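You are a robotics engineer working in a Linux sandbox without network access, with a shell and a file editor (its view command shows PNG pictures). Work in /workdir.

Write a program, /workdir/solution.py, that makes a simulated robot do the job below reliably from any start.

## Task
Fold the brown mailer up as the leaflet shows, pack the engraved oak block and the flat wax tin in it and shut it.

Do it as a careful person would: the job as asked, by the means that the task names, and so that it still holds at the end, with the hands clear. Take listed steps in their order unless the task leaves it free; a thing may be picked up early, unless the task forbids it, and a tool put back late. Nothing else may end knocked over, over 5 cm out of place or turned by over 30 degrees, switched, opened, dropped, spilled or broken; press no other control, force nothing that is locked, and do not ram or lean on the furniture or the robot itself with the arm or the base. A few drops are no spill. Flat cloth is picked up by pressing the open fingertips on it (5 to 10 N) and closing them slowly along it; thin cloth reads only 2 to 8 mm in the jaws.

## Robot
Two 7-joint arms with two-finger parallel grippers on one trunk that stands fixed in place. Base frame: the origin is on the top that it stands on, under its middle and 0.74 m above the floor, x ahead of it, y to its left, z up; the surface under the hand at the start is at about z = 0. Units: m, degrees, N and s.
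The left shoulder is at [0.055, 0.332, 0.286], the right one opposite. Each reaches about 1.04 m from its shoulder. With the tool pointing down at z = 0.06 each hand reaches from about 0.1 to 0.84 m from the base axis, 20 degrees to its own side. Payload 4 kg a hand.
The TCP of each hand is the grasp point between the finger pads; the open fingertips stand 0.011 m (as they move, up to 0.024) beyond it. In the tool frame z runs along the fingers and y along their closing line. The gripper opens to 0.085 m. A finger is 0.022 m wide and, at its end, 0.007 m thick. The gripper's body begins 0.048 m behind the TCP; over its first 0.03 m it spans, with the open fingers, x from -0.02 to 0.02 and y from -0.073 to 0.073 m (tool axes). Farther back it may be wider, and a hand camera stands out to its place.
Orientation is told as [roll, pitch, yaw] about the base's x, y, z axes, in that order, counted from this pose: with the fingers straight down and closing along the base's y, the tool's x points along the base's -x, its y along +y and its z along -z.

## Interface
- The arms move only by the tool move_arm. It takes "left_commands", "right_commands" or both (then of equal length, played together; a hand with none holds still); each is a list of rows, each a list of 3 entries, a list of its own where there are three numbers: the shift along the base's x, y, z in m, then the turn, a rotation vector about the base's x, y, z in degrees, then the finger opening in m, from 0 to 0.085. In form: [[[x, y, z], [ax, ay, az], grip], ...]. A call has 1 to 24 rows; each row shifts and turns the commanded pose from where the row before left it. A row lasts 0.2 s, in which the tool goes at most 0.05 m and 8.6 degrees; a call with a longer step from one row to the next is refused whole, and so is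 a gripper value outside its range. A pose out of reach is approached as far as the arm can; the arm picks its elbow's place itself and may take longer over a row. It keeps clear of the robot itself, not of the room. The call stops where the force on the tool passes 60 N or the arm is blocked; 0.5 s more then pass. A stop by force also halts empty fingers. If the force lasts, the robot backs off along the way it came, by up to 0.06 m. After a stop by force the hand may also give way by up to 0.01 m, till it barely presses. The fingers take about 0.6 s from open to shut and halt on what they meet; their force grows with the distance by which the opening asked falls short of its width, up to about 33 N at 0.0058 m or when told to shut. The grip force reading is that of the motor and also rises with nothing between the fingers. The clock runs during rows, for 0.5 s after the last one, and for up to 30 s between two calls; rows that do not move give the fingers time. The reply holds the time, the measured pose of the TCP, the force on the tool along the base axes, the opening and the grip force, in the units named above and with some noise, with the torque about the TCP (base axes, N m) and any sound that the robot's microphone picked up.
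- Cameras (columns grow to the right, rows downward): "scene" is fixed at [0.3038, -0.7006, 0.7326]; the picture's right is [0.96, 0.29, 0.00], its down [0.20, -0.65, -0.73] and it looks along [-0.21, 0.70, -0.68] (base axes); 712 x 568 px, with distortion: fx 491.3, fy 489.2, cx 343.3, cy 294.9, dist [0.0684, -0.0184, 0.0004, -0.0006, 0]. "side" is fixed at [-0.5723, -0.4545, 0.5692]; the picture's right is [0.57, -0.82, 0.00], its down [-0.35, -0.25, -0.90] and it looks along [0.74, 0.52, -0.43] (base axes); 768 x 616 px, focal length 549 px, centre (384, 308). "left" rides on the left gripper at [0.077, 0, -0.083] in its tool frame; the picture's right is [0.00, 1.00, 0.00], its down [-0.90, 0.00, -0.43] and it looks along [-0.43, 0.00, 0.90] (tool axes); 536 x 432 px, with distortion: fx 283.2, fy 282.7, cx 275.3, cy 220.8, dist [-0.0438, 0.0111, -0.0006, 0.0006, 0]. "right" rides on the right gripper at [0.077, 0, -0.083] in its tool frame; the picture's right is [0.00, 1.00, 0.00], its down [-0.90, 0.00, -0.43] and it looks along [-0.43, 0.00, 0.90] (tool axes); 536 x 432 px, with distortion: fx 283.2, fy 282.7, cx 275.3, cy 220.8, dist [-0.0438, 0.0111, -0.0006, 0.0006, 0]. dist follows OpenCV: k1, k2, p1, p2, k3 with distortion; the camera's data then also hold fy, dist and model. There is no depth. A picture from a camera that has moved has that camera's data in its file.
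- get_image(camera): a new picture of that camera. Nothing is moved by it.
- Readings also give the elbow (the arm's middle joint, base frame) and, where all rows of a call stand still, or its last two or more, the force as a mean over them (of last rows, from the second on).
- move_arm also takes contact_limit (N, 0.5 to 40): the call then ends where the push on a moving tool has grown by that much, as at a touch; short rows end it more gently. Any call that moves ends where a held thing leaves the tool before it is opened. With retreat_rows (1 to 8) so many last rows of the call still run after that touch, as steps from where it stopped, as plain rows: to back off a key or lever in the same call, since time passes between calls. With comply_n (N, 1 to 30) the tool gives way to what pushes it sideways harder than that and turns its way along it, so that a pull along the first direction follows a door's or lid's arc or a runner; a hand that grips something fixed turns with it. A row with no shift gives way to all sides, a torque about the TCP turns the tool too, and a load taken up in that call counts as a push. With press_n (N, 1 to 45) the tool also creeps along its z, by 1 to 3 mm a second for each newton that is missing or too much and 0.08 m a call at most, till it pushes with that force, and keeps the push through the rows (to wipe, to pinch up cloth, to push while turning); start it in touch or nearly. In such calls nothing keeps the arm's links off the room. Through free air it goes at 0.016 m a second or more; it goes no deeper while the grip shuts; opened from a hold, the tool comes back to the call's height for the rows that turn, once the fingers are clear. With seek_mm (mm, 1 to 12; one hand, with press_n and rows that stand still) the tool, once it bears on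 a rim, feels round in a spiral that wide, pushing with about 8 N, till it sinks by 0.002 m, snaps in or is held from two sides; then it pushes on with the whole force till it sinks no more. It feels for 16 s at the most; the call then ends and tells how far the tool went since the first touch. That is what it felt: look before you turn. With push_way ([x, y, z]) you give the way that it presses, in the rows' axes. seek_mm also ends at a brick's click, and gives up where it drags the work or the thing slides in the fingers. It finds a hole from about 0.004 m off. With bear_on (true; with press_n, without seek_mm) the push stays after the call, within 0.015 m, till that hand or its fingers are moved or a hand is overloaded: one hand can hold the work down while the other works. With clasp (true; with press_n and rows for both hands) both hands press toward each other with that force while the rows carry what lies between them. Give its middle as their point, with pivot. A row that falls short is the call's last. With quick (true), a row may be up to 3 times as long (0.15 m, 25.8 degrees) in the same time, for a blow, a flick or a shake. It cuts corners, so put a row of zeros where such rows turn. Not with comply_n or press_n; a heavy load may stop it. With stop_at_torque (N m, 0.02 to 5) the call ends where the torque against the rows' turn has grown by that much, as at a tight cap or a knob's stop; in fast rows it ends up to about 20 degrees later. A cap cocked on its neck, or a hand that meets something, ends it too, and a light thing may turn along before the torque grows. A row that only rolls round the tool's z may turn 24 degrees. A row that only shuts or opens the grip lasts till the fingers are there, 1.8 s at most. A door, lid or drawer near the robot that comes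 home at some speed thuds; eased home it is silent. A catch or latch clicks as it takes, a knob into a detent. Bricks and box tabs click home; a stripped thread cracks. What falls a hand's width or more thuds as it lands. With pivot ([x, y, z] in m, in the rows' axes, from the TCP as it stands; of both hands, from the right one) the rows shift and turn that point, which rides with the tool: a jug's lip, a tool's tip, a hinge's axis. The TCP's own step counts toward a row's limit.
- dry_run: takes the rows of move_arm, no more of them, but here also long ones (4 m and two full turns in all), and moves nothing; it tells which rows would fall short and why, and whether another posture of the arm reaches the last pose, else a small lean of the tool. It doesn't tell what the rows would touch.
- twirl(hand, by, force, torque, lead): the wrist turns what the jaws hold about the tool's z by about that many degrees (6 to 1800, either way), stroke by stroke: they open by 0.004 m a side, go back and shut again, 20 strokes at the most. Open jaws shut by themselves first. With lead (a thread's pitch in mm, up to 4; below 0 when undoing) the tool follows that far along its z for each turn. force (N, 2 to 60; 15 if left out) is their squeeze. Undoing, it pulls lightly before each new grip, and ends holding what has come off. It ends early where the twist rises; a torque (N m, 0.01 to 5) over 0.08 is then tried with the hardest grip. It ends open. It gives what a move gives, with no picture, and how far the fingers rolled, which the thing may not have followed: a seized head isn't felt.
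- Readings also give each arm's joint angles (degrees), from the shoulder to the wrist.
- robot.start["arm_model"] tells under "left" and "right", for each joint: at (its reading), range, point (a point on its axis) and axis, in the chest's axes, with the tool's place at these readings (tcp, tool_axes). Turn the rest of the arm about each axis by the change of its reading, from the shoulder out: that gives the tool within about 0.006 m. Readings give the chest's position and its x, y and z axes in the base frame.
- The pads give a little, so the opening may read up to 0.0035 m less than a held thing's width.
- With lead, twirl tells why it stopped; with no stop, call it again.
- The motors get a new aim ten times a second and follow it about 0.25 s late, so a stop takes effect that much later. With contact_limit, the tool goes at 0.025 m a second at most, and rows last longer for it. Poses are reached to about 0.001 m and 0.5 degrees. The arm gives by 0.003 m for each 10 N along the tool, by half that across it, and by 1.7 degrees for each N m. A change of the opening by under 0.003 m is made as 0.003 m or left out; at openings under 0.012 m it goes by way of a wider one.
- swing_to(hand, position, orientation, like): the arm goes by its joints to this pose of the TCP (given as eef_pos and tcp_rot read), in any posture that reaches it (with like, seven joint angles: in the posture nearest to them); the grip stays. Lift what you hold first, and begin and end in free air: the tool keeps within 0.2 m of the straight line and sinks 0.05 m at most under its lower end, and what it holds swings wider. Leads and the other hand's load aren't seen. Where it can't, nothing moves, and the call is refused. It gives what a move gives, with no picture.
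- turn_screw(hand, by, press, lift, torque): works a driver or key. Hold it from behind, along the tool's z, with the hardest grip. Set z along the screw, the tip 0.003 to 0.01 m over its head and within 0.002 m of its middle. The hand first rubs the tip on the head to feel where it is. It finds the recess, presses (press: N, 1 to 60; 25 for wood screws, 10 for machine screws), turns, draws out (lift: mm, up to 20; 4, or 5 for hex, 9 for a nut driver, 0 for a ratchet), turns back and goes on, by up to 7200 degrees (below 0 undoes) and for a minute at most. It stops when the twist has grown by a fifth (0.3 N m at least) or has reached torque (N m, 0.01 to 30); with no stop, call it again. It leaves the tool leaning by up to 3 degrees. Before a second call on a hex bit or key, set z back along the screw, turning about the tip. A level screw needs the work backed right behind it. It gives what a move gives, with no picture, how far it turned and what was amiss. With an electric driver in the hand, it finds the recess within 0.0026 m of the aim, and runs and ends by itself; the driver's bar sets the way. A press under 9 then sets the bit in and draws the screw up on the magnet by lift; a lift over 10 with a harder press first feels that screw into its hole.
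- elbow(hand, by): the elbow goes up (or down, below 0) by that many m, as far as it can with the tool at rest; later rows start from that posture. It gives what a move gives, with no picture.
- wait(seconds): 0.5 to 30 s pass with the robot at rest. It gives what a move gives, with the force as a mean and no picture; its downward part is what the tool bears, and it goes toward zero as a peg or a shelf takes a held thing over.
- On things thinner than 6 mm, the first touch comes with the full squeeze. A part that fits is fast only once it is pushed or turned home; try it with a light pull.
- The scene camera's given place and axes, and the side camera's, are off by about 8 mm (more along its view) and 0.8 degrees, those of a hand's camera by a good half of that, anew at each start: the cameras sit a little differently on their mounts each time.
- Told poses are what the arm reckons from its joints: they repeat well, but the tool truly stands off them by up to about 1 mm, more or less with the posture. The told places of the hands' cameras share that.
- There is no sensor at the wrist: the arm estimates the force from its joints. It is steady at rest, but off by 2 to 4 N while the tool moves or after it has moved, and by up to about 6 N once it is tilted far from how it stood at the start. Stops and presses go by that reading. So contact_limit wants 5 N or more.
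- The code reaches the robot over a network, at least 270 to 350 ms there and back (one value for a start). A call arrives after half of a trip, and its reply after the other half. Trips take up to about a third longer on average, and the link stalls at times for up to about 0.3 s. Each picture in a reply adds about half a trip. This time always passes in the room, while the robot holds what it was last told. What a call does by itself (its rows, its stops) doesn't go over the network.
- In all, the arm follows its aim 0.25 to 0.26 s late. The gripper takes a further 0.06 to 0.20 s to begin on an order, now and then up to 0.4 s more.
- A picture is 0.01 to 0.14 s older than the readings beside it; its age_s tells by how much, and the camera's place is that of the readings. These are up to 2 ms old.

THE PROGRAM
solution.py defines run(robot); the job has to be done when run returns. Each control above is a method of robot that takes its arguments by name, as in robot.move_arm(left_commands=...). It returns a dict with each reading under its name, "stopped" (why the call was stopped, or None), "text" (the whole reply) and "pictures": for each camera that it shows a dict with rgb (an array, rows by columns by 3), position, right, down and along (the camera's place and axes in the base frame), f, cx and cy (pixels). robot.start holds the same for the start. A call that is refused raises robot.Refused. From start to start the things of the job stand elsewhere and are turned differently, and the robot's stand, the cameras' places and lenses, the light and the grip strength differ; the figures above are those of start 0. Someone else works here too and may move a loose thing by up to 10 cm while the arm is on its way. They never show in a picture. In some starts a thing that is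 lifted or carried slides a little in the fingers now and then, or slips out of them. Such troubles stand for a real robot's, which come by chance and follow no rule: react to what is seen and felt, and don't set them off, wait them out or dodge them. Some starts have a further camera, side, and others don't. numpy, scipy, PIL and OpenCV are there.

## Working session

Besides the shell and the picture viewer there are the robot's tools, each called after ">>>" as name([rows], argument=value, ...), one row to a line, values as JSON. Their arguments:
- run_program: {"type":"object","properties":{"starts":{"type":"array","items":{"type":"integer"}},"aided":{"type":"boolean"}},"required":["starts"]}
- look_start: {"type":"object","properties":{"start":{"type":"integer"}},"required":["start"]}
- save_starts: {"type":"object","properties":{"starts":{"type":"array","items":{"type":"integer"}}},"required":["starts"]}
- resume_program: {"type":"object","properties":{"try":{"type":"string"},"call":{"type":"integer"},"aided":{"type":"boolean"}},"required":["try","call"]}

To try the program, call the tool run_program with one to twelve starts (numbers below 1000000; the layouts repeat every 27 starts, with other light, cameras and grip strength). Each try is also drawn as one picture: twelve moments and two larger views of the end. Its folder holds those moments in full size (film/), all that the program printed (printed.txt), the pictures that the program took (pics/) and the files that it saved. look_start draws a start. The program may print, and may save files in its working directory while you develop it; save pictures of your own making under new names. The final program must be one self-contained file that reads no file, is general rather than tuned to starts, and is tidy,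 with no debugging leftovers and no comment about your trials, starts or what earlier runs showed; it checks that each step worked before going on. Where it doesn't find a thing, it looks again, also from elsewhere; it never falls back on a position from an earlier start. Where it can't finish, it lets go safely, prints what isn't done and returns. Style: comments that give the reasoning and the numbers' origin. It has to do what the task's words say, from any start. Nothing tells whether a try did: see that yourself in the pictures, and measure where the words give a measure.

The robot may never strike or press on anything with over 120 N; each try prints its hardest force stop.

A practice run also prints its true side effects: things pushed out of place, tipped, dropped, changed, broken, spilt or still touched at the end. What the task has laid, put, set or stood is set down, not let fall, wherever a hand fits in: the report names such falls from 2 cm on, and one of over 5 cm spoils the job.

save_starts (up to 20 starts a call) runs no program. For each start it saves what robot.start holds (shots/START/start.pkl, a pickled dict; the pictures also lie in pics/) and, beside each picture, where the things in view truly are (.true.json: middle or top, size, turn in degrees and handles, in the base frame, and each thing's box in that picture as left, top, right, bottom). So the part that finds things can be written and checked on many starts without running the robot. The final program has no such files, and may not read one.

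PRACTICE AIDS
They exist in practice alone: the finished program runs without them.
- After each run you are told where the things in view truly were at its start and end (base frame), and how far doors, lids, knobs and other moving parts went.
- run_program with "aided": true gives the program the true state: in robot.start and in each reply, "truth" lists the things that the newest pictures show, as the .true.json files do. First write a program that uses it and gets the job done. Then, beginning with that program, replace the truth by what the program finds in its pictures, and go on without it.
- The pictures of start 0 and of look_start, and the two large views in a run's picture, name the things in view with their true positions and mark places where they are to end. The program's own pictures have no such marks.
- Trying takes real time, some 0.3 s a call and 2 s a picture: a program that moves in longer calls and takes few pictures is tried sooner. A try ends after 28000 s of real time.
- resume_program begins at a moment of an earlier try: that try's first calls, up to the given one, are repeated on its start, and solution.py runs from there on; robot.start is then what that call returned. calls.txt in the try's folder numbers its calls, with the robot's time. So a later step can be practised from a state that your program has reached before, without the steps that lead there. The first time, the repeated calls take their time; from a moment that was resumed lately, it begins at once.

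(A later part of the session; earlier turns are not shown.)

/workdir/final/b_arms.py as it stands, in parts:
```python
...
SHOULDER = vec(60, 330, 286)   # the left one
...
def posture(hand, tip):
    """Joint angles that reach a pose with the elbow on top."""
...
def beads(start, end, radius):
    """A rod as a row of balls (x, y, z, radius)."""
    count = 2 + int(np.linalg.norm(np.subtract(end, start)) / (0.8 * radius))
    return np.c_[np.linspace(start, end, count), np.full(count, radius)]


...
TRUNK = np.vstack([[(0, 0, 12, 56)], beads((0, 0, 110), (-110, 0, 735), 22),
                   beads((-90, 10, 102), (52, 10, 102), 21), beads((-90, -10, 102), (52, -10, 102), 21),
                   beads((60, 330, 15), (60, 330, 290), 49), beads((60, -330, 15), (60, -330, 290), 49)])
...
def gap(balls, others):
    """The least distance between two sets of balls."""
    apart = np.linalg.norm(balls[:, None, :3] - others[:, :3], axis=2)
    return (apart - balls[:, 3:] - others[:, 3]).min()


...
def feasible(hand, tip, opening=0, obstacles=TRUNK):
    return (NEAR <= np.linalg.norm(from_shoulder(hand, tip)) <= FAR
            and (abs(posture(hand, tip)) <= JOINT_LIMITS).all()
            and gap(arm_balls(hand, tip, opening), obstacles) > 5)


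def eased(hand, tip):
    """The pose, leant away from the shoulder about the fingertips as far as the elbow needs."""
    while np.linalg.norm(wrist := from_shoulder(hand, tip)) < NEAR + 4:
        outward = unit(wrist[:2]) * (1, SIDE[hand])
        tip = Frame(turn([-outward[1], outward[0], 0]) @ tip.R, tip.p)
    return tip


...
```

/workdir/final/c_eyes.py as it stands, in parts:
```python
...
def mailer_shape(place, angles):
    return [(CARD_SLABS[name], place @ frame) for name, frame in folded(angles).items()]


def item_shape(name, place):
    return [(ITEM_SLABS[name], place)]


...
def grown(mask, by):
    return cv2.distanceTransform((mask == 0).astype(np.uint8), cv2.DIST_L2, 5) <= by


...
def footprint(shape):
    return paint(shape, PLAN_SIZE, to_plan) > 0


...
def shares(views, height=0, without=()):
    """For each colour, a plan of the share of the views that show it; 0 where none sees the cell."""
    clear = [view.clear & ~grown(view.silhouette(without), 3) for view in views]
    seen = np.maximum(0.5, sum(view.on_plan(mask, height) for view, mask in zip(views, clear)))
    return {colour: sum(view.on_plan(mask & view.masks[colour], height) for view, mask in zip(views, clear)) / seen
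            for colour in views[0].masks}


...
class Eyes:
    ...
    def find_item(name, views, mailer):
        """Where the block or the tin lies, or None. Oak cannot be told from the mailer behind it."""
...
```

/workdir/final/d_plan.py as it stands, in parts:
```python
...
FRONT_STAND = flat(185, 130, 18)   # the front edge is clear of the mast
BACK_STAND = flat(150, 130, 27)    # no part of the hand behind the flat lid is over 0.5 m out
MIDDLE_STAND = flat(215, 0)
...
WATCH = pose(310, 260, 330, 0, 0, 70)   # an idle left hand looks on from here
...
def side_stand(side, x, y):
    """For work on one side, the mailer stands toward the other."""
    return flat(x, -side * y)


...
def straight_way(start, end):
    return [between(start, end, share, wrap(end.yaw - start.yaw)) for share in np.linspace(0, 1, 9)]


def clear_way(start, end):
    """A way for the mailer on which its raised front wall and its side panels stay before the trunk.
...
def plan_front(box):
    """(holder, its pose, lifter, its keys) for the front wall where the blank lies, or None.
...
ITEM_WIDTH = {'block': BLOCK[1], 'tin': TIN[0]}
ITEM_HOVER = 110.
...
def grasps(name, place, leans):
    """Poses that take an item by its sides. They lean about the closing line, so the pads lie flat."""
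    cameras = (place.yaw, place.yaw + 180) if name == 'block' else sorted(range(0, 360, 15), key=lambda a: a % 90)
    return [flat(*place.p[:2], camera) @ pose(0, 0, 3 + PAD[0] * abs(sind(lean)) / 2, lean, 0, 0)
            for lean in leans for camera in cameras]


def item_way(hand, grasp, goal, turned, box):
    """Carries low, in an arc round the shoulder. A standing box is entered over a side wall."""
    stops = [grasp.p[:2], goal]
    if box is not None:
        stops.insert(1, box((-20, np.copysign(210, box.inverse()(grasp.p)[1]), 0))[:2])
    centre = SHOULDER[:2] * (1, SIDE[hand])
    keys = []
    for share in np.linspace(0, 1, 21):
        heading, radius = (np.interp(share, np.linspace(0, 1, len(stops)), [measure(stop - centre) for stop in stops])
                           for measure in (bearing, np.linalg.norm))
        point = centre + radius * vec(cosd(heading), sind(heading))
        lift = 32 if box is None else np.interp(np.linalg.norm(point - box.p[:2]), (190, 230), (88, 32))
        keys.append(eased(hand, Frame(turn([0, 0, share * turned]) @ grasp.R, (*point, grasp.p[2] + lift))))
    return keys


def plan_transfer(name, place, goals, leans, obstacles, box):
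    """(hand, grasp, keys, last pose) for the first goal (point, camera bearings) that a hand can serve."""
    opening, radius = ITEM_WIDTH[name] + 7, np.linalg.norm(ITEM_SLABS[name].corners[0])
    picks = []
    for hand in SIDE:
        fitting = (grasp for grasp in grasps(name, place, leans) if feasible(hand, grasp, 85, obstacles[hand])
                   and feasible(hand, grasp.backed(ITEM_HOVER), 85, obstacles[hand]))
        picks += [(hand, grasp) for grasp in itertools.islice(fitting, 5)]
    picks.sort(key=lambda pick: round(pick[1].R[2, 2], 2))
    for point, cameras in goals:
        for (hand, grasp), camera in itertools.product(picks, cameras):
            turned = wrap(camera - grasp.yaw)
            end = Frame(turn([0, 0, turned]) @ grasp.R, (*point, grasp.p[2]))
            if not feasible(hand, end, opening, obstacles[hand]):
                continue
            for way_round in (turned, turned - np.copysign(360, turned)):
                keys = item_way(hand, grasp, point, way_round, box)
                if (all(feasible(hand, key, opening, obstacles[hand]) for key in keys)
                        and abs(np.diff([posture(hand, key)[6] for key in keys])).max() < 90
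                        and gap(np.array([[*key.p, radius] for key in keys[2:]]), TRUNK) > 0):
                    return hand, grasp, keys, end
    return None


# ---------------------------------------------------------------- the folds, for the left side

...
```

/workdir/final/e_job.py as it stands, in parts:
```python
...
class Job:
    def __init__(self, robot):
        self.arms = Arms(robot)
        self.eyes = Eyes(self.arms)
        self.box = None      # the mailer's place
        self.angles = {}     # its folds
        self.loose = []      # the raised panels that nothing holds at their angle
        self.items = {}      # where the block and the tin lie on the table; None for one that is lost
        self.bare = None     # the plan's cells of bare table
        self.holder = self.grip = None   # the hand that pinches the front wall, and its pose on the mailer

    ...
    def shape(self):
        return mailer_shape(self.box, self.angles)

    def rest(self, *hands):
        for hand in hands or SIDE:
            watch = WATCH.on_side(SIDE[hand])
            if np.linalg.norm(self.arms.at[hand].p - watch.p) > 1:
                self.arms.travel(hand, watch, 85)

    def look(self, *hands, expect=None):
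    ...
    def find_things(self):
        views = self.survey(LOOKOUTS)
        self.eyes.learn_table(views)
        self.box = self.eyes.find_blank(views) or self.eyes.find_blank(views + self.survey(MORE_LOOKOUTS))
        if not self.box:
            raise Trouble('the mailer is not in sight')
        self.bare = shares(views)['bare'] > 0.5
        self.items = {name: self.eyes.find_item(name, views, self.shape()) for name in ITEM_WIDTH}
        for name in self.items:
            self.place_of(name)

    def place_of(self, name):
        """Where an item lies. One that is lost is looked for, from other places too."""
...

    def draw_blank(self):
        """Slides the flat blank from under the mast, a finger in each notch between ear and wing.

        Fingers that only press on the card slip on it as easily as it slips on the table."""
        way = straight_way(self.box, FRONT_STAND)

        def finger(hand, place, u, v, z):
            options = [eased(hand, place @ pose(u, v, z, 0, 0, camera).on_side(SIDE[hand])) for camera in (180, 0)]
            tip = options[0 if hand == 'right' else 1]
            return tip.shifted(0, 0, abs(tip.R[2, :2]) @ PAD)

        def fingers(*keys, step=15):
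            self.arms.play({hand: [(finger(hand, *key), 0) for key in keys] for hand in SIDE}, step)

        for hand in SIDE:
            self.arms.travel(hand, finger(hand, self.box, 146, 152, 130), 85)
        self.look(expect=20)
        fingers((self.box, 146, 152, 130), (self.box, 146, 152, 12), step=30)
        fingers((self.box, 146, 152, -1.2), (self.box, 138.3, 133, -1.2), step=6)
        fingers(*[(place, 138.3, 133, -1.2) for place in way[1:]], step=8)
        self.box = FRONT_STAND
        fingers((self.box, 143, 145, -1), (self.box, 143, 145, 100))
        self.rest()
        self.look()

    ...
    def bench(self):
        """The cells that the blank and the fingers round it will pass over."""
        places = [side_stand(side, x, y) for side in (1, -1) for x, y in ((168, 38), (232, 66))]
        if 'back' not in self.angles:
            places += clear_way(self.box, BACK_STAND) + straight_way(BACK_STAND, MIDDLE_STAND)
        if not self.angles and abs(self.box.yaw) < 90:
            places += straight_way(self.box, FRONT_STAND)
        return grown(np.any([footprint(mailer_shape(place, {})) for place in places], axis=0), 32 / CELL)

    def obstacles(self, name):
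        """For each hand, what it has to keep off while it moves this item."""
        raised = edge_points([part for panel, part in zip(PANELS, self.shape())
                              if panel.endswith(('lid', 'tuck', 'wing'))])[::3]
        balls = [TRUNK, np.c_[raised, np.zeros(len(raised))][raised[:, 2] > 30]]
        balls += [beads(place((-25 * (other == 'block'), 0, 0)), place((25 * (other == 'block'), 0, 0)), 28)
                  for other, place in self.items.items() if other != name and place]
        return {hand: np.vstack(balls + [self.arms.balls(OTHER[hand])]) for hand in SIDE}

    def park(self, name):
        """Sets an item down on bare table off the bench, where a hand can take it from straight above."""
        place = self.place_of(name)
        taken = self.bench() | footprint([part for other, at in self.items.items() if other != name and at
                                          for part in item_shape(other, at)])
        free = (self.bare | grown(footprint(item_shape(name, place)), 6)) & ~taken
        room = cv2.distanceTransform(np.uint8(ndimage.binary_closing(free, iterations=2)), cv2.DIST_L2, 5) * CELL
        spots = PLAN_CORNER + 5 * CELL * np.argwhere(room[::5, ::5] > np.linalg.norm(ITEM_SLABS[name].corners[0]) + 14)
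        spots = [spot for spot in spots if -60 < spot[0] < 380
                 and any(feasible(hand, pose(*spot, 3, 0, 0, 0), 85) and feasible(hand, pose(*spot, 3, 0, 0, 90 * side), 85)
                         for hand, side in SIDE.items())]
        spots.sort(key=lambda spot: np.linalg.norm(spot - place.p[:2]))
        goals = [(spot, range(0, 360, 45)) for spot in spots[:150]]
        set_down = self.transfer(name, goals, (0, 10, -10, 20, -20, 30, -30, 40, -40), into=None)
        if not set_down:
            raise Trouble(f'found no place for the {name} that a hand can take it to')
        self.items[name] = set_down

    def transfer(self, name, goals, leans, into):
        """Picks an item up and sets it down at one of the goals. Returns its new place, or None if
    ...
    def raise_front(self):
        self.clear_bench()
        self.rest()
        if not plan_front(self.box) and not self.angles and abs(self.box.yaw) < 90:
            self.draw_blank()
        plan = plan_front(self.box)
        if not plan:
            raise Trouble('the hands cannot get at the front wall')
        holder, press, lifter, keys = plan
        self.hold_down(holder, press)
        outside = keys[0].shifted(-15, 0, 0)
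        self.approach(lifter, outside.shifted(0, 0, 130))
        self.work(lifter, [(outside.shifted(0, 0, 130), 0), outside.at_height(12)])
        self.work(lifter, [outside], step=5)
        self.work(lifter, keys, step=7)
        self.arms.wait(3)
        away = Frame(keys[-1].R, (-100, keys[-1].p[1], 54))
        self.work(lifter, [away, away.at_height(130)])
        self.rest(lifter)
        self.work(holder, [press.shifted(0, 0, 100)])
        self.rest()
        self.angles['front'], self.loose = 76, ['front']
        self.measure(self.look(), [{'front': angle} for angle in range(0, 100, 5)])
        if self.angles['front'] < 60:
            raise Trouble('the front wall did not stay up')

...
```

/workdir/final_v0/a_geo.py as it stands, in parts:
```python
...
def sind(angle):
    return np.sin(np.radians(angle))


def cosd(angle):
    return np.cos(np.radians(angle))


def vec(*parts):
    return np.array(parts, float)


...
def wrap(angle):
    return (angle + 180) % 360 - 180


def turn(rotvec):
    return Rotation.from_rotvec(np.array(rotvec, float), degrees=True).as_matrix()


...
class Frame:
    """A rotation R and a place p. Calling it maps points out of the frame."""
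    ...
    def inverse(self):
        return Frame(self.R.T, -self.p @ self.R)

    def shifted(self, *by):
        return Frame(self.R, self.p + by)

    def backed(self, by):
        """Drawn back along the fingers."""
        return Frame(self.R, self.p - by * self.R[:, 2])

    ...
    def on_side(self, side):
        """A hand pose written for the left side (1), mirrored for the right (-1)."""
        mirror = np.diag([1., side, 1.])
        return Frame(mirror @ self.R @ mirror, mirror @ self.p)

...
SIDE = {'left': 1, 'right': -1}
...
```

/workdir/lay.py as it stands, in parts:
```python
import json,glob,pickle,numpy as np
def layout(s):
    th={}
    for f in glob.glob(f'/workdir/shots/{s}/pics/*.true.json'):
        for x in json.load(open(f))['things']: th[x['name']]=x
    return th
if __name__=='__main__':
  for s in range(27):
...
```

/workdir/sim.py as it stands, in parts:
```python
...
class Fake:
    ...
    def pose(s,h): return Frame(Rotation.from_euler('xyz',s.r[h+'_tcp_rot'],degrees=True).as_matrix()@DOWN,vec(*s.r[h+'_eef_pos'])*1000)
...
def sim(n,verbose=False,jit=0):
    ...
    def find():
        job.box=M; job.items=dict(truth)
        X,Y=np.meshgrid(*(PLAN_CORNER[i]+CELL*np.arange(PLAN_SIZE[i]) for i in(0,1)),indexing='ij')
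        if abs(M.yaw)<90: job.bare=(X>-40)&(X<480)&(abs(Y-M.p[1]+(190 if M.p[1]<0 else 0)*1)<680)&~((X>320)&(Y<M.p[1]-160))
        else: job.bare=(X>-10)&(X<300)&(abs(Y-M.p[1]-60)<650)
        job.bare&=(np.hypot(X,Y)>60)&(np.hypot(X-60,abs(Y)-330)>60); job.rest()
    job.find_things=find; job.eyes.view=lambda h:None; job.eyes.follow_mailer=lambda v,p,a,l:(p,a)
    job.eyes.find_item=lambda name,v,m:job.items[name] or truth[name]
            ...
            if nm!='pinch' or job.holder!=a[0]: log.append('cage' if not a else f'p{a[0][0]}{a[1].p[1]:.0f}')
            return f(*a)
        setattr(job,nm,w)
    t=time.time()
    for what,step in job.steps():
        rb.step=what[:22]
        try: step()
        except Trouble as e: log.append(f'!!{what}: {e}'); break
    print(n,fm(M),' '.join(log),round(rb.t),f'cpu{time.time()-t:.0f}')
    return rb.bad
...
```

View /workdir/v/a.png

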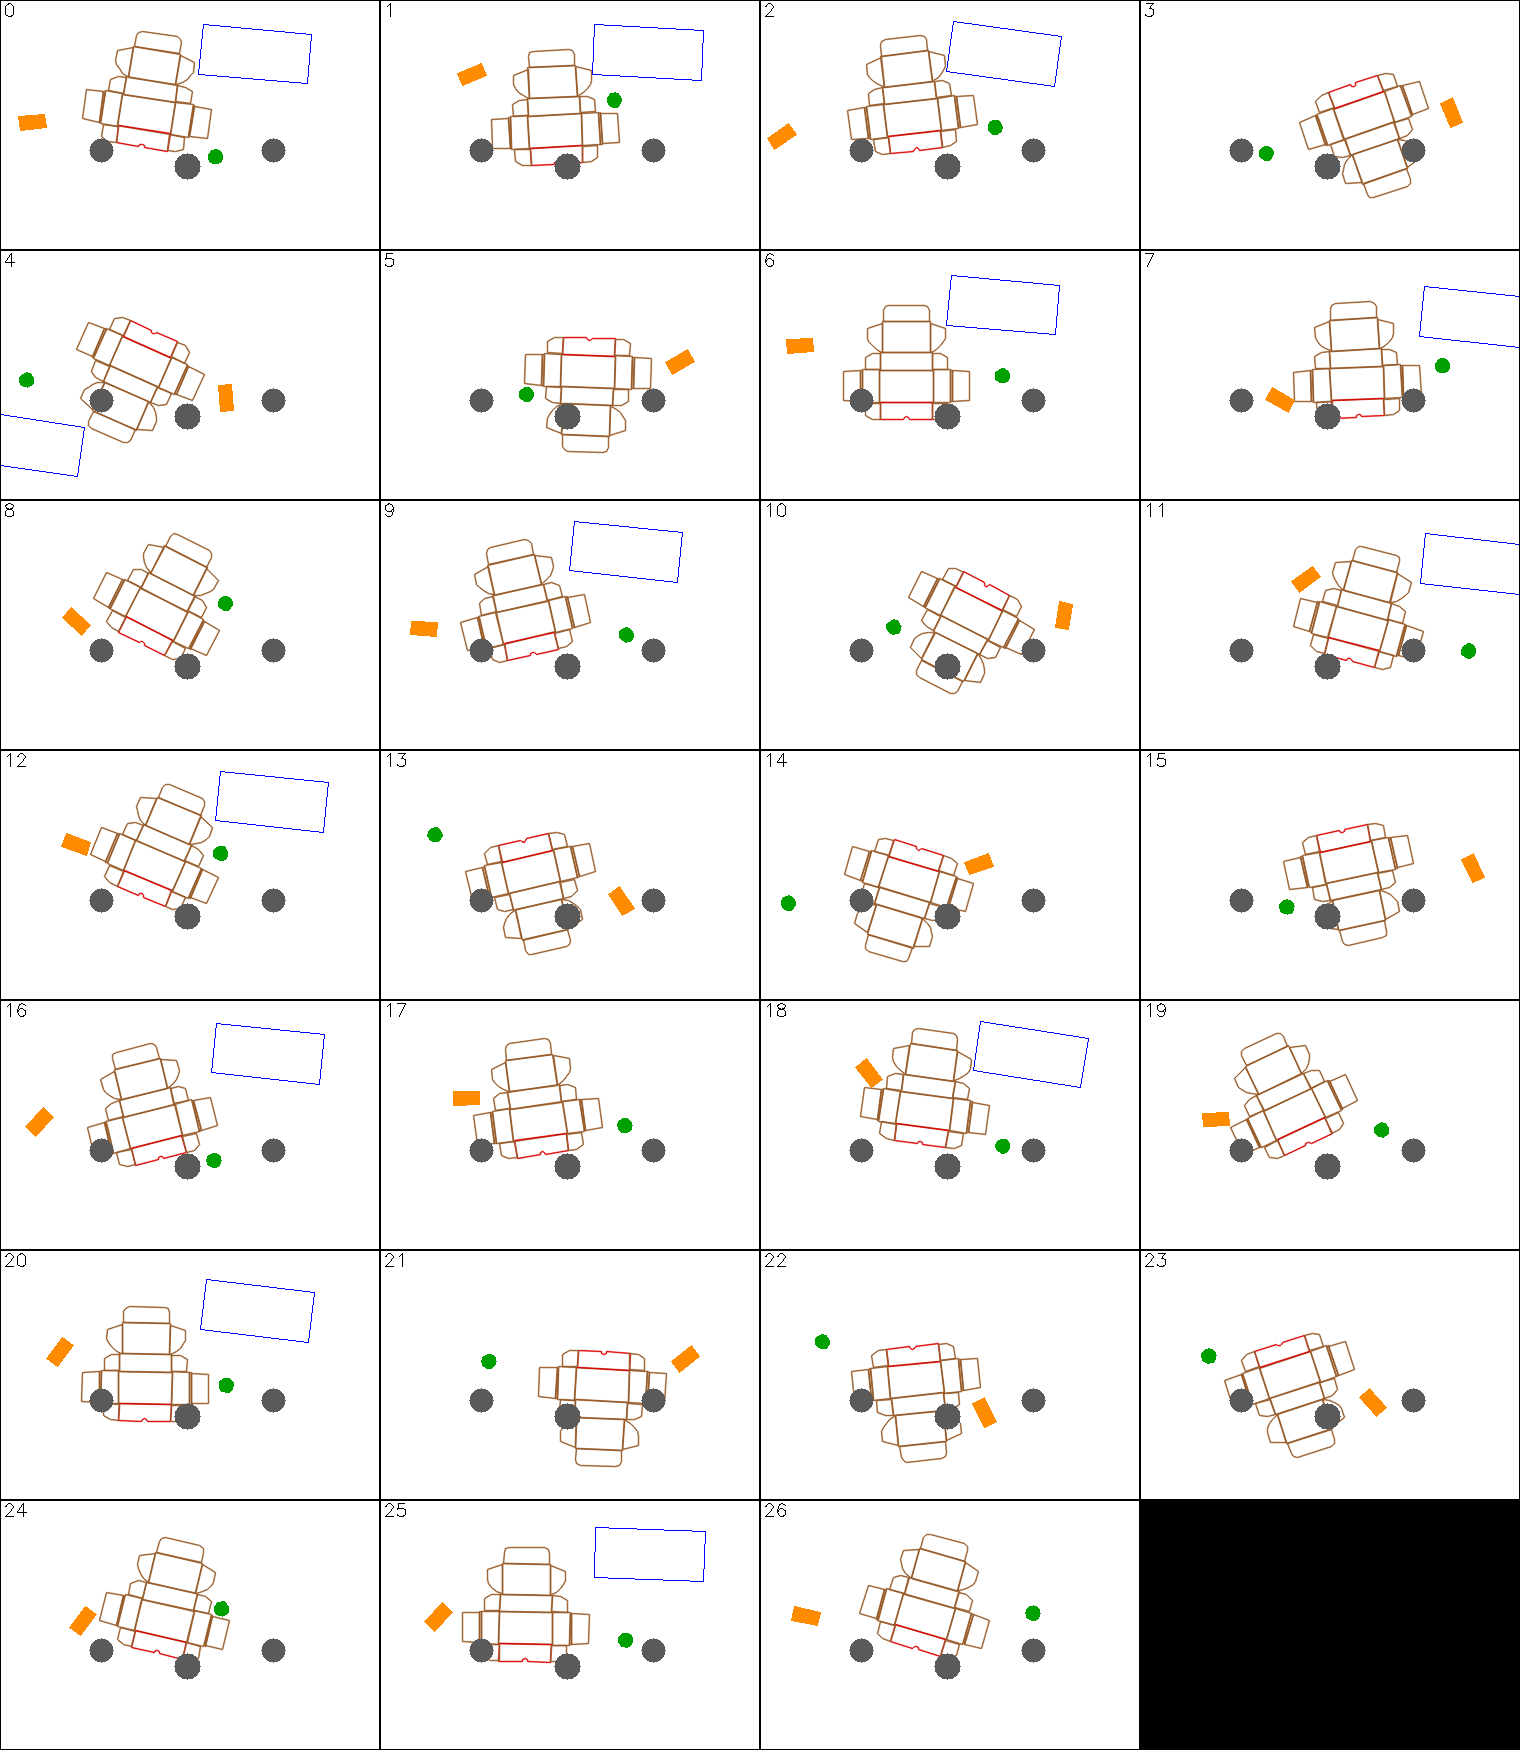

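View /workdir/v/b.png

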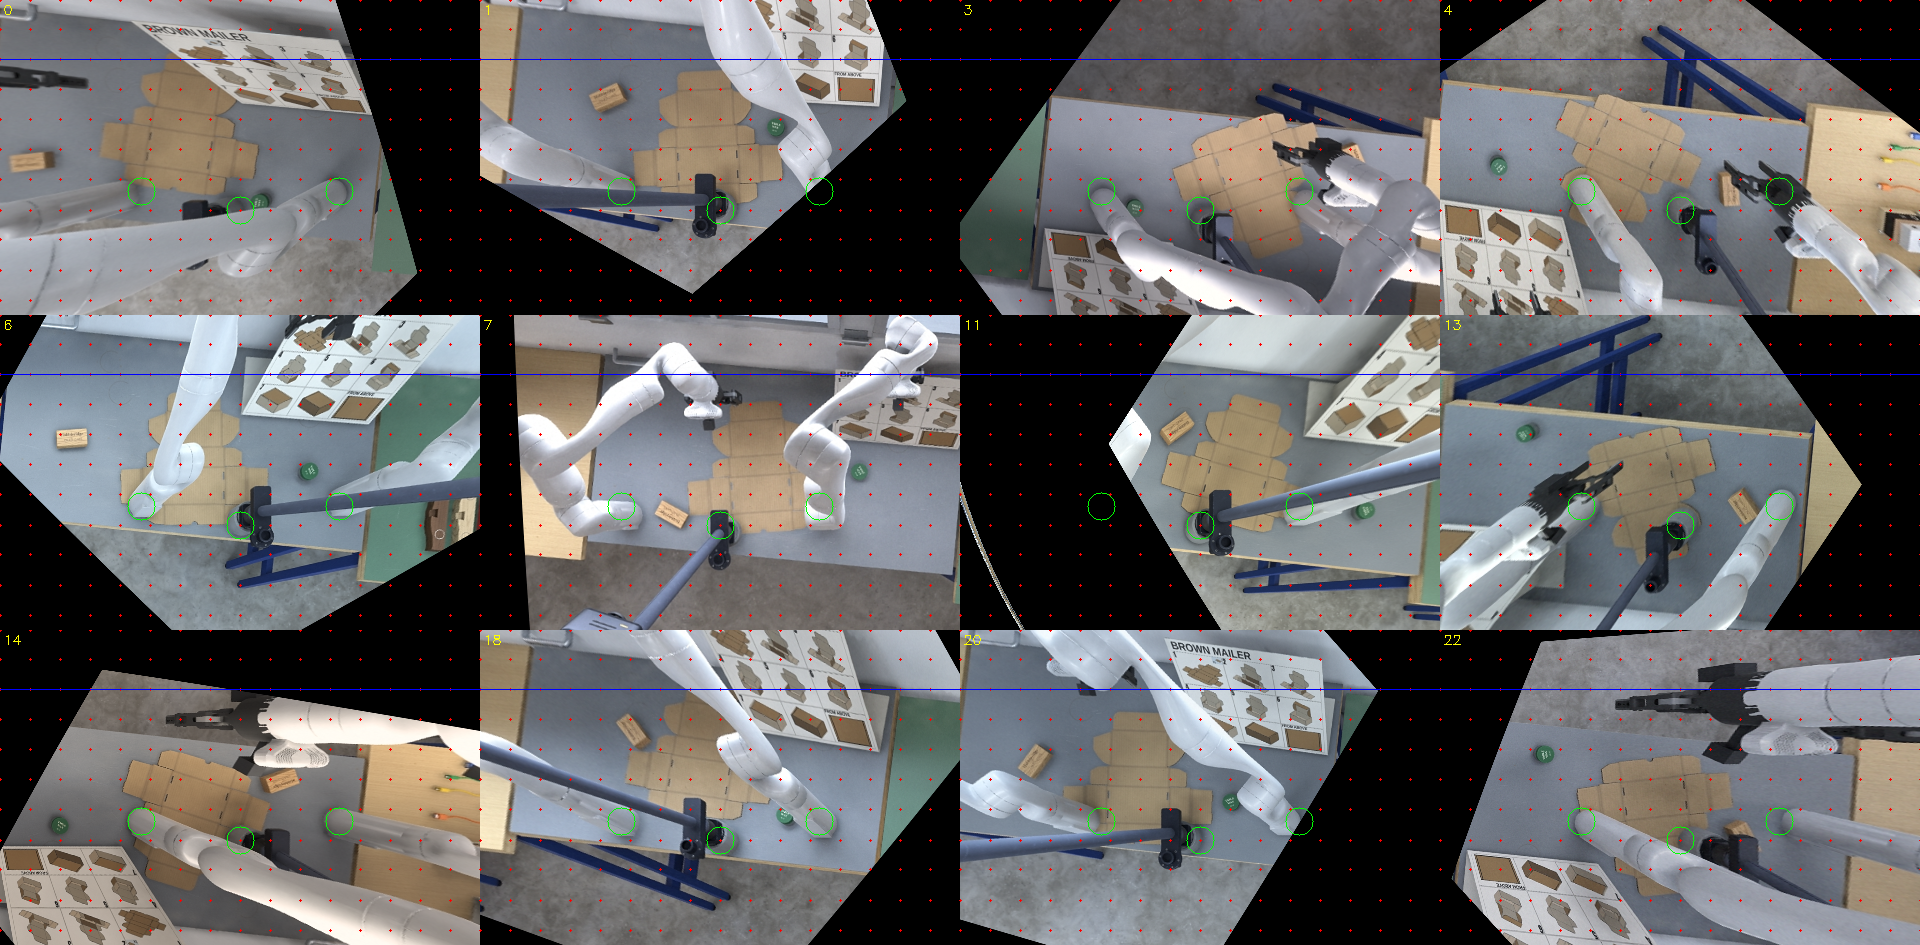

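```bash
cd /workdir && cp -r final final_v1 && python3 - <<'EOF'
import re
def sub(f,a,b,n=1):
    s=open(f).read(); assert s.count(a)>=1,(f,a); open(f,'w').write(s.replace(a,b) if n==0 else s.replace(a,b,n))
D='final/d_plan.py';E='final/e_job.py'
sub(D,'''def item_way(hand, grasp, goal, turned, box):
    """Carries low, in an arc round the shoulder. A standing box is entered over a side wall."""''','''def fence(table):
    """Points where the table that was seen ends ahead. What stands there, like the leaflet, is
    taken to lean back by half its height; the hands never go further out than 505 mm."""
    first = int((240 - PLAN_CORNER[0]) / CELL)
    ends = 240 + CELL * np.argmin(ndimage.binary_closing(table, iterations=5)[first:], axis=0)
    return np.array([(min(505, max(280, x) + z / 2), PLAN_CORNER[1] + CELL * column, z, 0)
                     for column, x in list(enumerate(ends))[::7] for z in range(10, 400, 45)])


def item_way(hand, grasp, goal, turned, inward, box):
    """Carries low, in an arc round the shoulder that is flattened by `inward` at its middle.

    A standing box is entered over a side wall."""''')
sub(D,'''        point = centre + radius * vec(cosd(heading), sind(heading))
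''','''        point = centre + (radius - inward * sind(180 * share)) * vec(cosd(heading), sind(heading))
''')
sub(D,'''            for way_round in (turned, turned - np.copysign(360, turned)):
                keys = item_way(hand, grasp, point, way_round, box)''','''            for way_round, inward in itertools.product((turned, turned - np.copysign(360, turned)), (0, 50, 100)):
                keys = item_way(hand, grasp, point, way_round, inward, box)''')
sub(E,'''        self.bare = None     # the plan's cells of bare table
''','''        self.table = None    # the plan's cells that are table, with nothing else on it
''')
sub(E,'''        self.bare = shares(views)['bare'] > 0.5
        self.items = {name: self.eyes.find_item(name, views, self.shape()) for name in ITEM_WIDTH}
        for name in self.items:
            self.place_of(name)
''','''        self.items = {name: self.eyes.find_item(name, views, self.shape()) for name in ITEM_WIDTH}
        things = self.shape() + [part for name in self.items for part in item_shape(name, self.place_of(name))]
        self.table = (shares(views)['bare'] > 0.5) | grown(footprint(things), 4)
''')
sub(E,'''        places = [side_stand(side, x, y) for side in (1, -1) for x, y in ((168, 38), (232, 66))]
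        if 'back' not in self.angles:
            places += clear_way(self.box, BACK_STAND) + straight_way(BACK_STAND, MIDDLE_STAND)
        if not self.angles and abs(self.box.yaw) < 90:
            places += straight_way(self.box, FRONT_STAND)
        return grown(np.any([footprint(mailer_shape(place, {})) for place in places], axis=0), 32 / CELL)
''','''        places = [side_stand(side, x, y) for side in (1, -1) for x, y in ((168, 38), (232, 66))]
        shapes = [mailer_shape(place, {'front': 76, 'back': 76}) for place in places]
        if 'back' not in self.angles:
            start = self.box
            if self.cramped():
                shapes += [mailer_shape(place, {}) for place in straight_way(start, FRONT_STAND)]
                start = FRONT_STAND
            shapes += [mailer_shape(place, {'front': 76}) for place in clear_way(start, BACK_STAND)]
        return grown(footprint(sum(shapes, [])), 28 / CELL)
''')
sub(E,'''        balls = [TRUNK, np.c_[raised''','''        balls = [TRUNK, fence(self.table), np.c_[raised''')
sub(E,'''        free = (self.bare | grown(footprint(item_shape(name, place)), 6)) & ~taken
        room = cv2.distanceTransform(np.uint8(ndimage.binary_closing(free, iterations=2)), cv2.DIST_L2, 5) * CELL
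''','''        free = ndimage.binary_closing(self.table, iterations=2) & ~taken
        room = cv2.distanceTransform(np.uint8(free), cv2.DIST_L2, 5) * CELL
''')
sub(E,"if -60 < spot[0] < 380","if -60 < spot[0] < 300")
sub(E,'''        for hand in hands or SIDE:
            watch = WATCH.on_side(SIDE[hand])
            if np.linalg.norm(self.arms.at[hand].p - watch.p) > 1:
''','''        """Lifts hands to where they see the mailer and leave the other hand room over it."""
        for hand in hands or SIDE:
            side = SIDE[hand]
            watch = WATCH.shifted(0, max(0, side * self.box.p[1] - 20) if self.box else 0, 0).on_side(side)
            if np.linalg.norm(self.arms.at[hand].p - watch.p) > 25:
''')
sub(E,'''        if not plan_front(self.box) and not self.angles and abs(self.box.yaw) < 90:
            self.draw_blank()
''','''        if self.cramped():
            self.draw_blank()
''')
sub(E,'''    def draw_blank(self):''','''    def cramped(self):
        """Whether the blank's front wall lies flat and too near the trunk to be raised there."""
        if self.angles.get('front', 0) > 20 or abs(self.box.yaw) > 90:
            return False
        edge = beads(self.box((-115, -145, 15)), self.box((-115, 145, 15)), 14)
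        return gap(edge, TRUNK) < 10 or not plan_front(self.box)

    def draw_blank(self):''')
sub(E,'''            options = [eased(hand, place @ pose(u, v, z, 0, 0, camera).on_side(SIDE[hand])) for camera in (180, 0)]
            tip = options[0 if hand == 'right' else 1]
''','''            tip = eased(hand, place @ pose(u, v, z, 0, 0, 180 * (hand == 'right')).on_side(SIDE[hand]))
''')
# sim
S='sim.py'
sub(S,'job.bare','job.table',0)
sub(S,"f'cpu{time.time()-t:.0f}')","f'cpu{time.time()-t:.0f}',flush=True)")
sub(S,"Pool(6)","Pool(2)")
sub(S,"if abs(M.yaw)<90: job.table=(X>-40)&(X<480)&(abs(Y-M.p[1]+(190 if M.p[1]<0 else 0)*1)<680)&~((X>320)&(Y<M.p[1]-160))",
"""if abs(M.yaw)<90:
            job.table=(X>-60)&(X<480)&((Y<400)&(Y>-780) if M.p[1]<0 else (Y<720)&(Y>-440))
            if rb.leaf: q=rb.leaf.inverse()(np.stack([X,Y,X*0],-1)); job.table&=~((abs(q[...,0])<210)&(q[...,1]>-96))
            else: job.table&=~((X>330)&(Y<-30))""")
sub(S,"else: job.table=(X>-10)&(X<300)&(abs(Y-M.p[1]-60)<650)","else: job.table=(X>-50)&(X<300+(Y+430)*.07)&((Y<500)&(Y>-700) if M.p[1]<0 else (Y<780)&(Y>-430))")
EOF
time python3 sim.py 2>&1 | sort -n | cut -c1-190
```

```text
('crease the tuck', 'l', 'other') (-7, 0, array([359.,  85., 144.])) 20
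('find the mailer, the b', 'l', 'wall') (-70, 12, array([515., 558., 310.])) 5
('find the mailer, the b', 'r', 'wall') (-7, 18, array([452., -85., 310.])) 1
('fold in the right ears', 'r', 'leaf') (-4, 20, array([ 288., -147.,   18.])) 1
('pack the block', 'l', 'wall') (-44, 24, array([335., 480.,  97.])) 1
('raise the back wall', 'l', 'wall') (-4, 0, array([350., 255.,  20.])) 20
('raise the front wall', 'l', 'other') (-11, 17, array([ 156., -222.,  310.])) 3
('raise the front wall', 'l', 'wall') (-24, 19, array([315., 500.,  97.])) 2
('raise the front wall', 'r', 'leaf') (-8, 7, array([ 330., -349.,   35.])) 2
0 (201.3,154.9,-9.0) tin>[280. 480.] cage pr25 pr25 pr-45 pl45 pr-45 pr25 block>box tin>box pr-55 pr-55 805 cpu5
1 (136.4,45.9,3.0) block>[280. 480.] tin>[200. 540.] cage pr25 pr25 pr-45 pl45 pr-45 pr25 block>box tin>box pr-55 pr-55 832 cpu7
2 (187.8,133.3,7.0) tin>[280. 460.] cage pr25 pr25 pr-45 pl45 pr-45 pr25 block>box tin>box pr-55 pr-55 803 cpu5
3 (196.0,-142.0,-161.0) block>[ 200. -540.] tin>None !!raise the front wall: found no place for the tin that a hand can take it to 32 cpu77
4 (210.4,180.0,156.0) block>[200. 540.] pr-25 pr25 pr25 pr-45 pl45 pr-45 pr25 block>box tin>box pr-55 pr-55 806 cpu9
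5 (173.4,-80.4,178.0) block>[ 200. -540.] tin>None !!raise the front wall: found no place for the tin that a hand can take it to 32 cpu105
6 (115.9,157.1,0.0) tin>[280. 460.] cage pr25 pr25 pr-45 pl45 pr-45 pr25 block>box tin>box pr-55 pr-55 804 cpu5
7 (126.4,-115.1,3.0) block>[ 100. -580.] cage pr25 pr25 pr-45 pl45 pr-45 pr25 block>box tin>None tin>[ 240. -520.] tin>box pr-55 pr-55 842 cpu16
8 (200.6,117.0,-27.0) block>[260. 500.] tin>[180. 560.] cage pr25 pr25 pr-45 pl45 pr-45 pr25 block>box tin>box pr-55 pr-55 839 cpu6
9 (169.0,159.2,13.0) tin>[280. 460.] cage pr25 pr25 pr-45 pl45 pr-45 pr25 block>box tin>box pr-55 pr-55 806 cpu5
10 (204.5,-94.0,153.0) block>[ 200. -540.] tin>None !!raise the front wall: found no place for the tin that a hand can take it to 35 cpu78
11 (144.7,-118.9,-15.0) block>None !!raise the front wall: found no place for the block that a hand can take it to 5 cpu183
12 (194.6,127.0,-23.0) block>[280. 480.] tin>[200. 540.] cage pr25 pr25 pr-45 pl45 pr-45 pr25 block>box tin>box pr-55 pr-55 832 cpu5
13 (171.0,139.4,-167.0) block>[200. 540.] pr25 pr25 pr-45 pl45 pr-45 pr25 block>box tin>box pr-55 pr-55 787 cpu7
14 (142.3,146.2,163.0) block>[280. 480.] pr25 pr25 pr25 pr-45 pl45 pr-45 pr25 block>box tin>box pr-55 pr-55 806 cpu6
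15 (207.2,-83.4,-168.0) tin>None !!raise the front wall: found no place for the tin that a hand can take it to 10 cpu89
16 (153.2,132.1,14.0) cage pr25 pr25 pr-45 pl45 pr-45 pr25 block>box tin>box pr-55 pr-55 773 cpu5
17 (172.8,111.4,8.0) block>[280. 480.] tin>[200. 540.] cage pr25 pr25 pr-45 pl45 pr-45 pr25 block>box tin>box pr-55 pr-55 834 cpu5
18 (213.2,86.2,-8.0) block>[280. 480.] tin>[200. 540.] pr25 pr25 pr-45 pl45 pr-45 pr25 block>box tin>box pr-55 pr-55 802 cpu10
19 (200.1,126.4,25.0) block>[260. 500.] tin>[180. 560.] pr25 pr25 pr-45 pl45 pr-45 pr25 block>box tin>box pr-55 pr-55 795 cpu7
20 (110.2,161.0,-1.0) tin>[180. 560.] cage pr25 pr25 pr-45 pl45 pr-45 pr25 block>box tin>box pr-55 pr-55 808 cpu6
21 (120.0,-135.0,177.0) block>[ 220. -540.] tin>None !!raise the front wall: found no place for the tin that a hand can take it to 35 cpu49
22 (141.0,120.2,-174.0) block>[200. 540.] pr25 pr25 pr-45 pl45 pr-45 pr25 block>box tin>box pr-55 pr-55 780 cpu6
23 (159.6,144.4,-162.0) block>[180. 560.] pr25 pr25 pr-45 pl45 pr-45 pr25 block>box tin>None tin>[280. 460.] tin>box pr-55 pr-55 805 cpu8
24 (176.0,87.2,-13.0) block>[260. 500.] tin>[200. 540.] cage pr25 pr25 pr-45 pl45 pr-45 pr25 block>None block>[280. 480.] block>box tin>box pr-55 pr-55 862 cpu8
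25 (146.5,160.1,-1.0) tin>[280. 520.] cage pr25 pr25 pr-45 pl45 pr-45 pr25 block>None block>[180. 560.] block>box tin>box pr-55 pr-55 830 cpu6
26 (191.0,86.0,-16.0) tin>None !!raise the front wall: found no place for the tin that a hand can take it to 10 cpu66
real	7m0.365s
user	11m41.216s
sys	0m0.646s
```

```bash
cd /workdir && python3 - <<'EOF'
import re
def sub(f,a,b,n=1):
    s=open(f).read(); assert s.count(a)>=1,(f,a); open(f,'w').write(s.replace(a,b) if n==0 else s.replace(a,b,n))
D='final/d_plan.py';E='final/e_job.py'
s=open(D).read()
i=s.index('def item_way('); j=s.index('# ---------------------------------------------------------------- the folds')
s=s[:i]+'''def item_way(hand, grasp, goal, turned, limit, box):
    """Carries low, in an arc round the shoulder that is cut off at x = limit.

    A standing box is entered over a side wall."""
    stops = [grasp.p[:2], goal]
    if box is not None:
        stops.insert(1, box((-20, np.copysign(210, box.inverse()(grasp.p)[1]), 0))[:2])
    centre = SHOULDER[:2] * (1, SIDE[hand])
    for share in np.linspace(0, 1, 21):
        heading, radius = (np.interp(share, np.linspace(0, 1, len(stops)), [measure(stop - centre) for stop in stops])
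                           for measure in (bearing, np.linalg.norm))
        outmost = max(limit, grasp.p[0] - 600 * share, goal[0] - 600 * (1 - share)) - centre[0]
        point = centre + min(radius, outmost / max(cosd(heading), 0.01)) * vec(cosd(heading), sind(heading))
        lift = 32 if box is None else np.interp(np.linalg.norm(point - box.p[:2]), (190, 230), (88, 32))
        yield eased(hand, Frame(turn([0, 0, share * turned]) @ grasp.R, (*point, grasp.p[2] + lift)))


def plan_transfer(name, place, goals, leans, obstacles, box):
    """(hand, grasp, keys, last pose) for the first goal (point, camera bearings) that a hand can serve."""
    opening, radius = ITEM_WIDTH[name] + 7, np.linalg.norm(ITEM_SLABS[name].corners[0])

    def reachable(hand, tip, opening):
        return all(feasible(hand, at, opening, obstacles[hand]) for at in (tip, tip.backed(ITEM_HOVER)))

    def checked(hand, way):
        keys = []
        for key in way:
            if not feasible(hand, key, opening, obstacles[hand]):
                return None
            if keys and (abs(posture(hand, key) - posture(hand, keys[-1])).max() > 90
                         or gap(np.array([[*key.p, radius]]), TRUNK) < -60 / len(keys) ** 2):
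                return None
            keys.append(key)
        return keys

    picks = [(hand, grasp) for hand in SIDE for grasp in itertools.islice(
        (grasp for grasp in grasps(name, place, leans) if reachable(hand, grasp, 85)), 4)]
    picks.sort(key=lambda pick: round(pick[1].R[2, 2], 2))
    for (point, cameras), (hand, grasp) in itertools.product(goals, picks):
        for turned in sorted((wrap(camera - grasp.yaw) for camera in cameras), key=abs):
            end = Frame(turn([0, 0, turned]) @ grasp.R, (*point, grasp.p[2]))
            if not reachable(hand, end, opening):
                continue
            for way_round, limit in itertools.product((turned, turned - np.copysign(360, turned)), (280, 240, 200)):
                if keys := checked(hand, item_way(hand, grasp, point, way_round, limit, box)):
                    return hand, grasp, keys, end
    return None


'''+s[j:]
open(D,'w').write(s)
sub(E,'''    def rest(self, *hands):
        """Lifts hands to where they see the mailer and leave the other hand room over it."""
        for hand in hands or SIDE:
            side = SIDE[hand]
            watch = WATCH.shifted(0, max(0, side * self.box.p[1] - 20) if self.box else 0, 0).on_side(side)
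''','''    def rest(self, *hands, off=None):
        """Lifts hands to where they see the mailer and leave the other hand room over it, or over `off`."""
        work = off or self.box or Frame()
        for hand in hands or SIDE:
            side = SIDE[hand]
            watch = WATCH.shifted(0, np.clip(side * work.p[1] - 20, 0, 220), 0).on_side(side)
''')
sub(E,'''        self.rest()
        plan = plan_transfer''','''        self.rest(off=place)
        plan = plan_transfer''')
sub(E,'''        edge = beads(self.box((-115, -145, 15)), self.box((-115, 145, 15)), 14)
        return gap(edge, TRUNK) < 10 or not plan_front(self.box)''','''        edge = beads(self.box((-112, -140, 15)), self.box((-112, 140, 15)), 16)
        return gap(edge, TRUNK) < 0 or not plan_front(self.box)''')
sub(E,'''        places = [side_stand(side, x, y) for side in (1, -1) for x, y in ((168, 38), (232, 66))]
        shapes''','''        if self.loose == ['lid']:   # it is a box by now
            return grown(footprint(self.shape()), 70 / CELL)
        places = [side_stand(side, x, y) for side in (1, -1) for x, y in ((168, 38), (232, 66))]
        shapes''')
s=open(E).read()
i=s.index('        spots = PLAN_CORNER + 5 * CELL'); j=s.index('        set_down = self.transfer(name, goals, (0, 10')
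s=s[:i]+'''        spots = PLAN_CORNER + 7 * CELL * np.argwhere(room[::7, ::7] > np.linalg.norm(ITEM_SLABS[name].corners[0]) + 12)

        def awkwardness(spot):
            upright = any(all(feasible(hand, pose(*spot, 3, 0, 0, camera), 85) for camera in (0, 90 * side))
                          for hand, side in SIDE.items())
            return np.linalg.norm(spot - place.p[:2]) + 2000 * (not upright)

        goals = [(spot, range(0, 360, 45)) for spot in sorted(spots[(spots[:, 0] > -60) & (spots[:, 0] < 290)],
                                                              key=awkwardness)]
'''+s[j:]
s=s.replace('"""Sets an item down on bare table off the bench, where a hand can take it from straight above."""','"""Sets an item down on bare table off the bench, if possible where it can be taken from straight above."""')
open(E,'w').write(s)
EOF
time python3 sim.py 2>&1 | sort -n | sed 's/pr-45 pl45 pr-45 pr25//; s/pr-55 pr-55//' | cut -c1-190
```

```text
('crease the tuck', 'l', 'other') (-7, 0, array([359.,  85., 144.])) 27
('find the mailer, the b', 'l', 'wall') (-70, 12, array([515., 558., 310.])) 5
('find the mailer, the b', 'r', 'wall') (-7, 18, array([452., -85., 310.])) 1
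('fold in the right ears', 'r', 'leaf') (-4, 20, array([ 288., -147.,   18.])) 1
('raise the back wall', 'l', 'wall') (-4, 0, array([350., 255.,  20.])) 27
('raise the front wall', 'l', 'other') (-8, 24, array([310., 327., 330.])) 1
('raise the front wall', 'r', 'j7') (-4, 21, array([  76., -108.,  310.])) 1
('raise the front wall', 'r', 'leaf') (-5, 6, array([366.,  36.,  -1.])) 1
('raise the front wall', 'r', 'other') (-1, 24, array([219., 238., 310.])) 1
0 (201.3,154.9,-9.0) tin>[272. 484.] cage pr25 pr25  block>box tin>box  819 cpu6
1 (136.4,45.9,3.0) block>[272. 484.] tin>[216. 568.] cage pr25 pr25  block>box tin>box  848 cpu6
2 (187.8,133.3,7.0) tin>[272. 484.] pr25 pr25  block>box tin>box  784 cpu8
3 (196.0,-142.0,-161.0) block>[ 216. -552.] tin>[  20. -580.] pr25 pr25  block>box tin>box  826 cpu7
4 (210.4,180.0,156.0) block>[216. 540.] pr-25 pr25 pr25  block>box tin>box  831 cpu10
5 (173.4,-80.4,178.0) block>[ 216. -552.] tin>[ 104. -580.] pr25 pr25  block>box tin>box  822 cpu9
6 (115.9,157.1,0.0) tin>[160. 568.] cage pr25 pr25  block>box tin>box  820 cpu7
7 (126.4,-115.1,3.0) block>[ 188. -552.] cage pr25 pr25  block>box tin>None tin>[ 188. -356.] tin>box  863 cpu7
8 (200.6,117.0,-27.0) block>[244. 512.] tin>[188. 568.] cage pr25 pr25  block>None block>[272. 512.] block>box tin>box  878 cpu6
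9 (169.0,159.2,13.0) tin>[272. 484.] pr25 pr25  block>box tin>box  787 cpu8
10 (204.5,-94.0,153.0) block>[ 188. -552.] tin>[  20. -580.] pr25 pr25  block>box tin>box  827 cpu8
11 (144.7,-118.9,-15.0) block>[ 216. -552.] cage pr25 pr25  block>box tin>None tin>[  20. -580.] tin>box  863 cpu7
12 (194.6,127.0,-23.0) block>[272. 484.] tin>[216. 568.] cage pr25 pr25  block>box tin>box  847 cpu5
13 (171.0,139.4,-167.0) block>[216. 540.] pr25 pr25  block>box tin>box  794 cpu7
14 (142.3,146.2,163.0) block>[272. 484.] pr25 pr25 pr25  block>box tin>box  814 cpu7
15 (207.2,-83.4,-168.0) tin>[  20. -580.] pr25 pr25  block>box tin>box  806 cpu6
16 (153.2,132.1,14.0) cage pr25 pr25  block>box tin>box  781 cpu4
17 (172.8,111.4,8.0) block>[272. 484.] tin>[160. 568.] pr25 pr25  block>box tin>box  815 cpu8
18 (213.2,86.2,-8.0) block>[272. 484.] tin>[216. 540.] pr25 pr25  block>None block>[272. 624.] block>box tin>box  857 cpu9
19 (200.1,126.4,25.0) block>[244. 512.] tin>[160. 568.] pr25 pr25  block>box tin>box  812 cpu8
20 (110.2,161.0,-1.0) tin>[160. 568.] cage pr25 pr25  block>box tin>box  821 cpu4
21 (120.0,-135.0,177.0) block>[ 216. -552.] tin>[ 132. -580.] pl0 pr25 pr25  block>box tin>box  846 cpu5
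22 (141.0,120.2,-174.0) block>[160. 568.] pr25 pr25  block>box tin>box  795 cpu6
23 (159.6,144.4,-162.0) block>[160. 568.] pr25 pr25  block>box tin>None tin>[272. 484.] tin>box  821 cpu7
24 (176.0,87.2,-13.0) block>[272. 484.] tin>[216. 568.] cage pr25 pr25  block>box tin>box  853 cpu5
25 (146.5,160.1,-1.0) tin>[272. 512.] cage pr25 pr25  block>None block>[188. 568.] block>box tin>box  844 cpu5
26 (191.0,86.0,-16.0) tin>[272. 484.] cage pr25 pr25  block>box tin>box  821 cpu4
real	1m36.184s
user	2m43.376s
sys	0m0.581s
```

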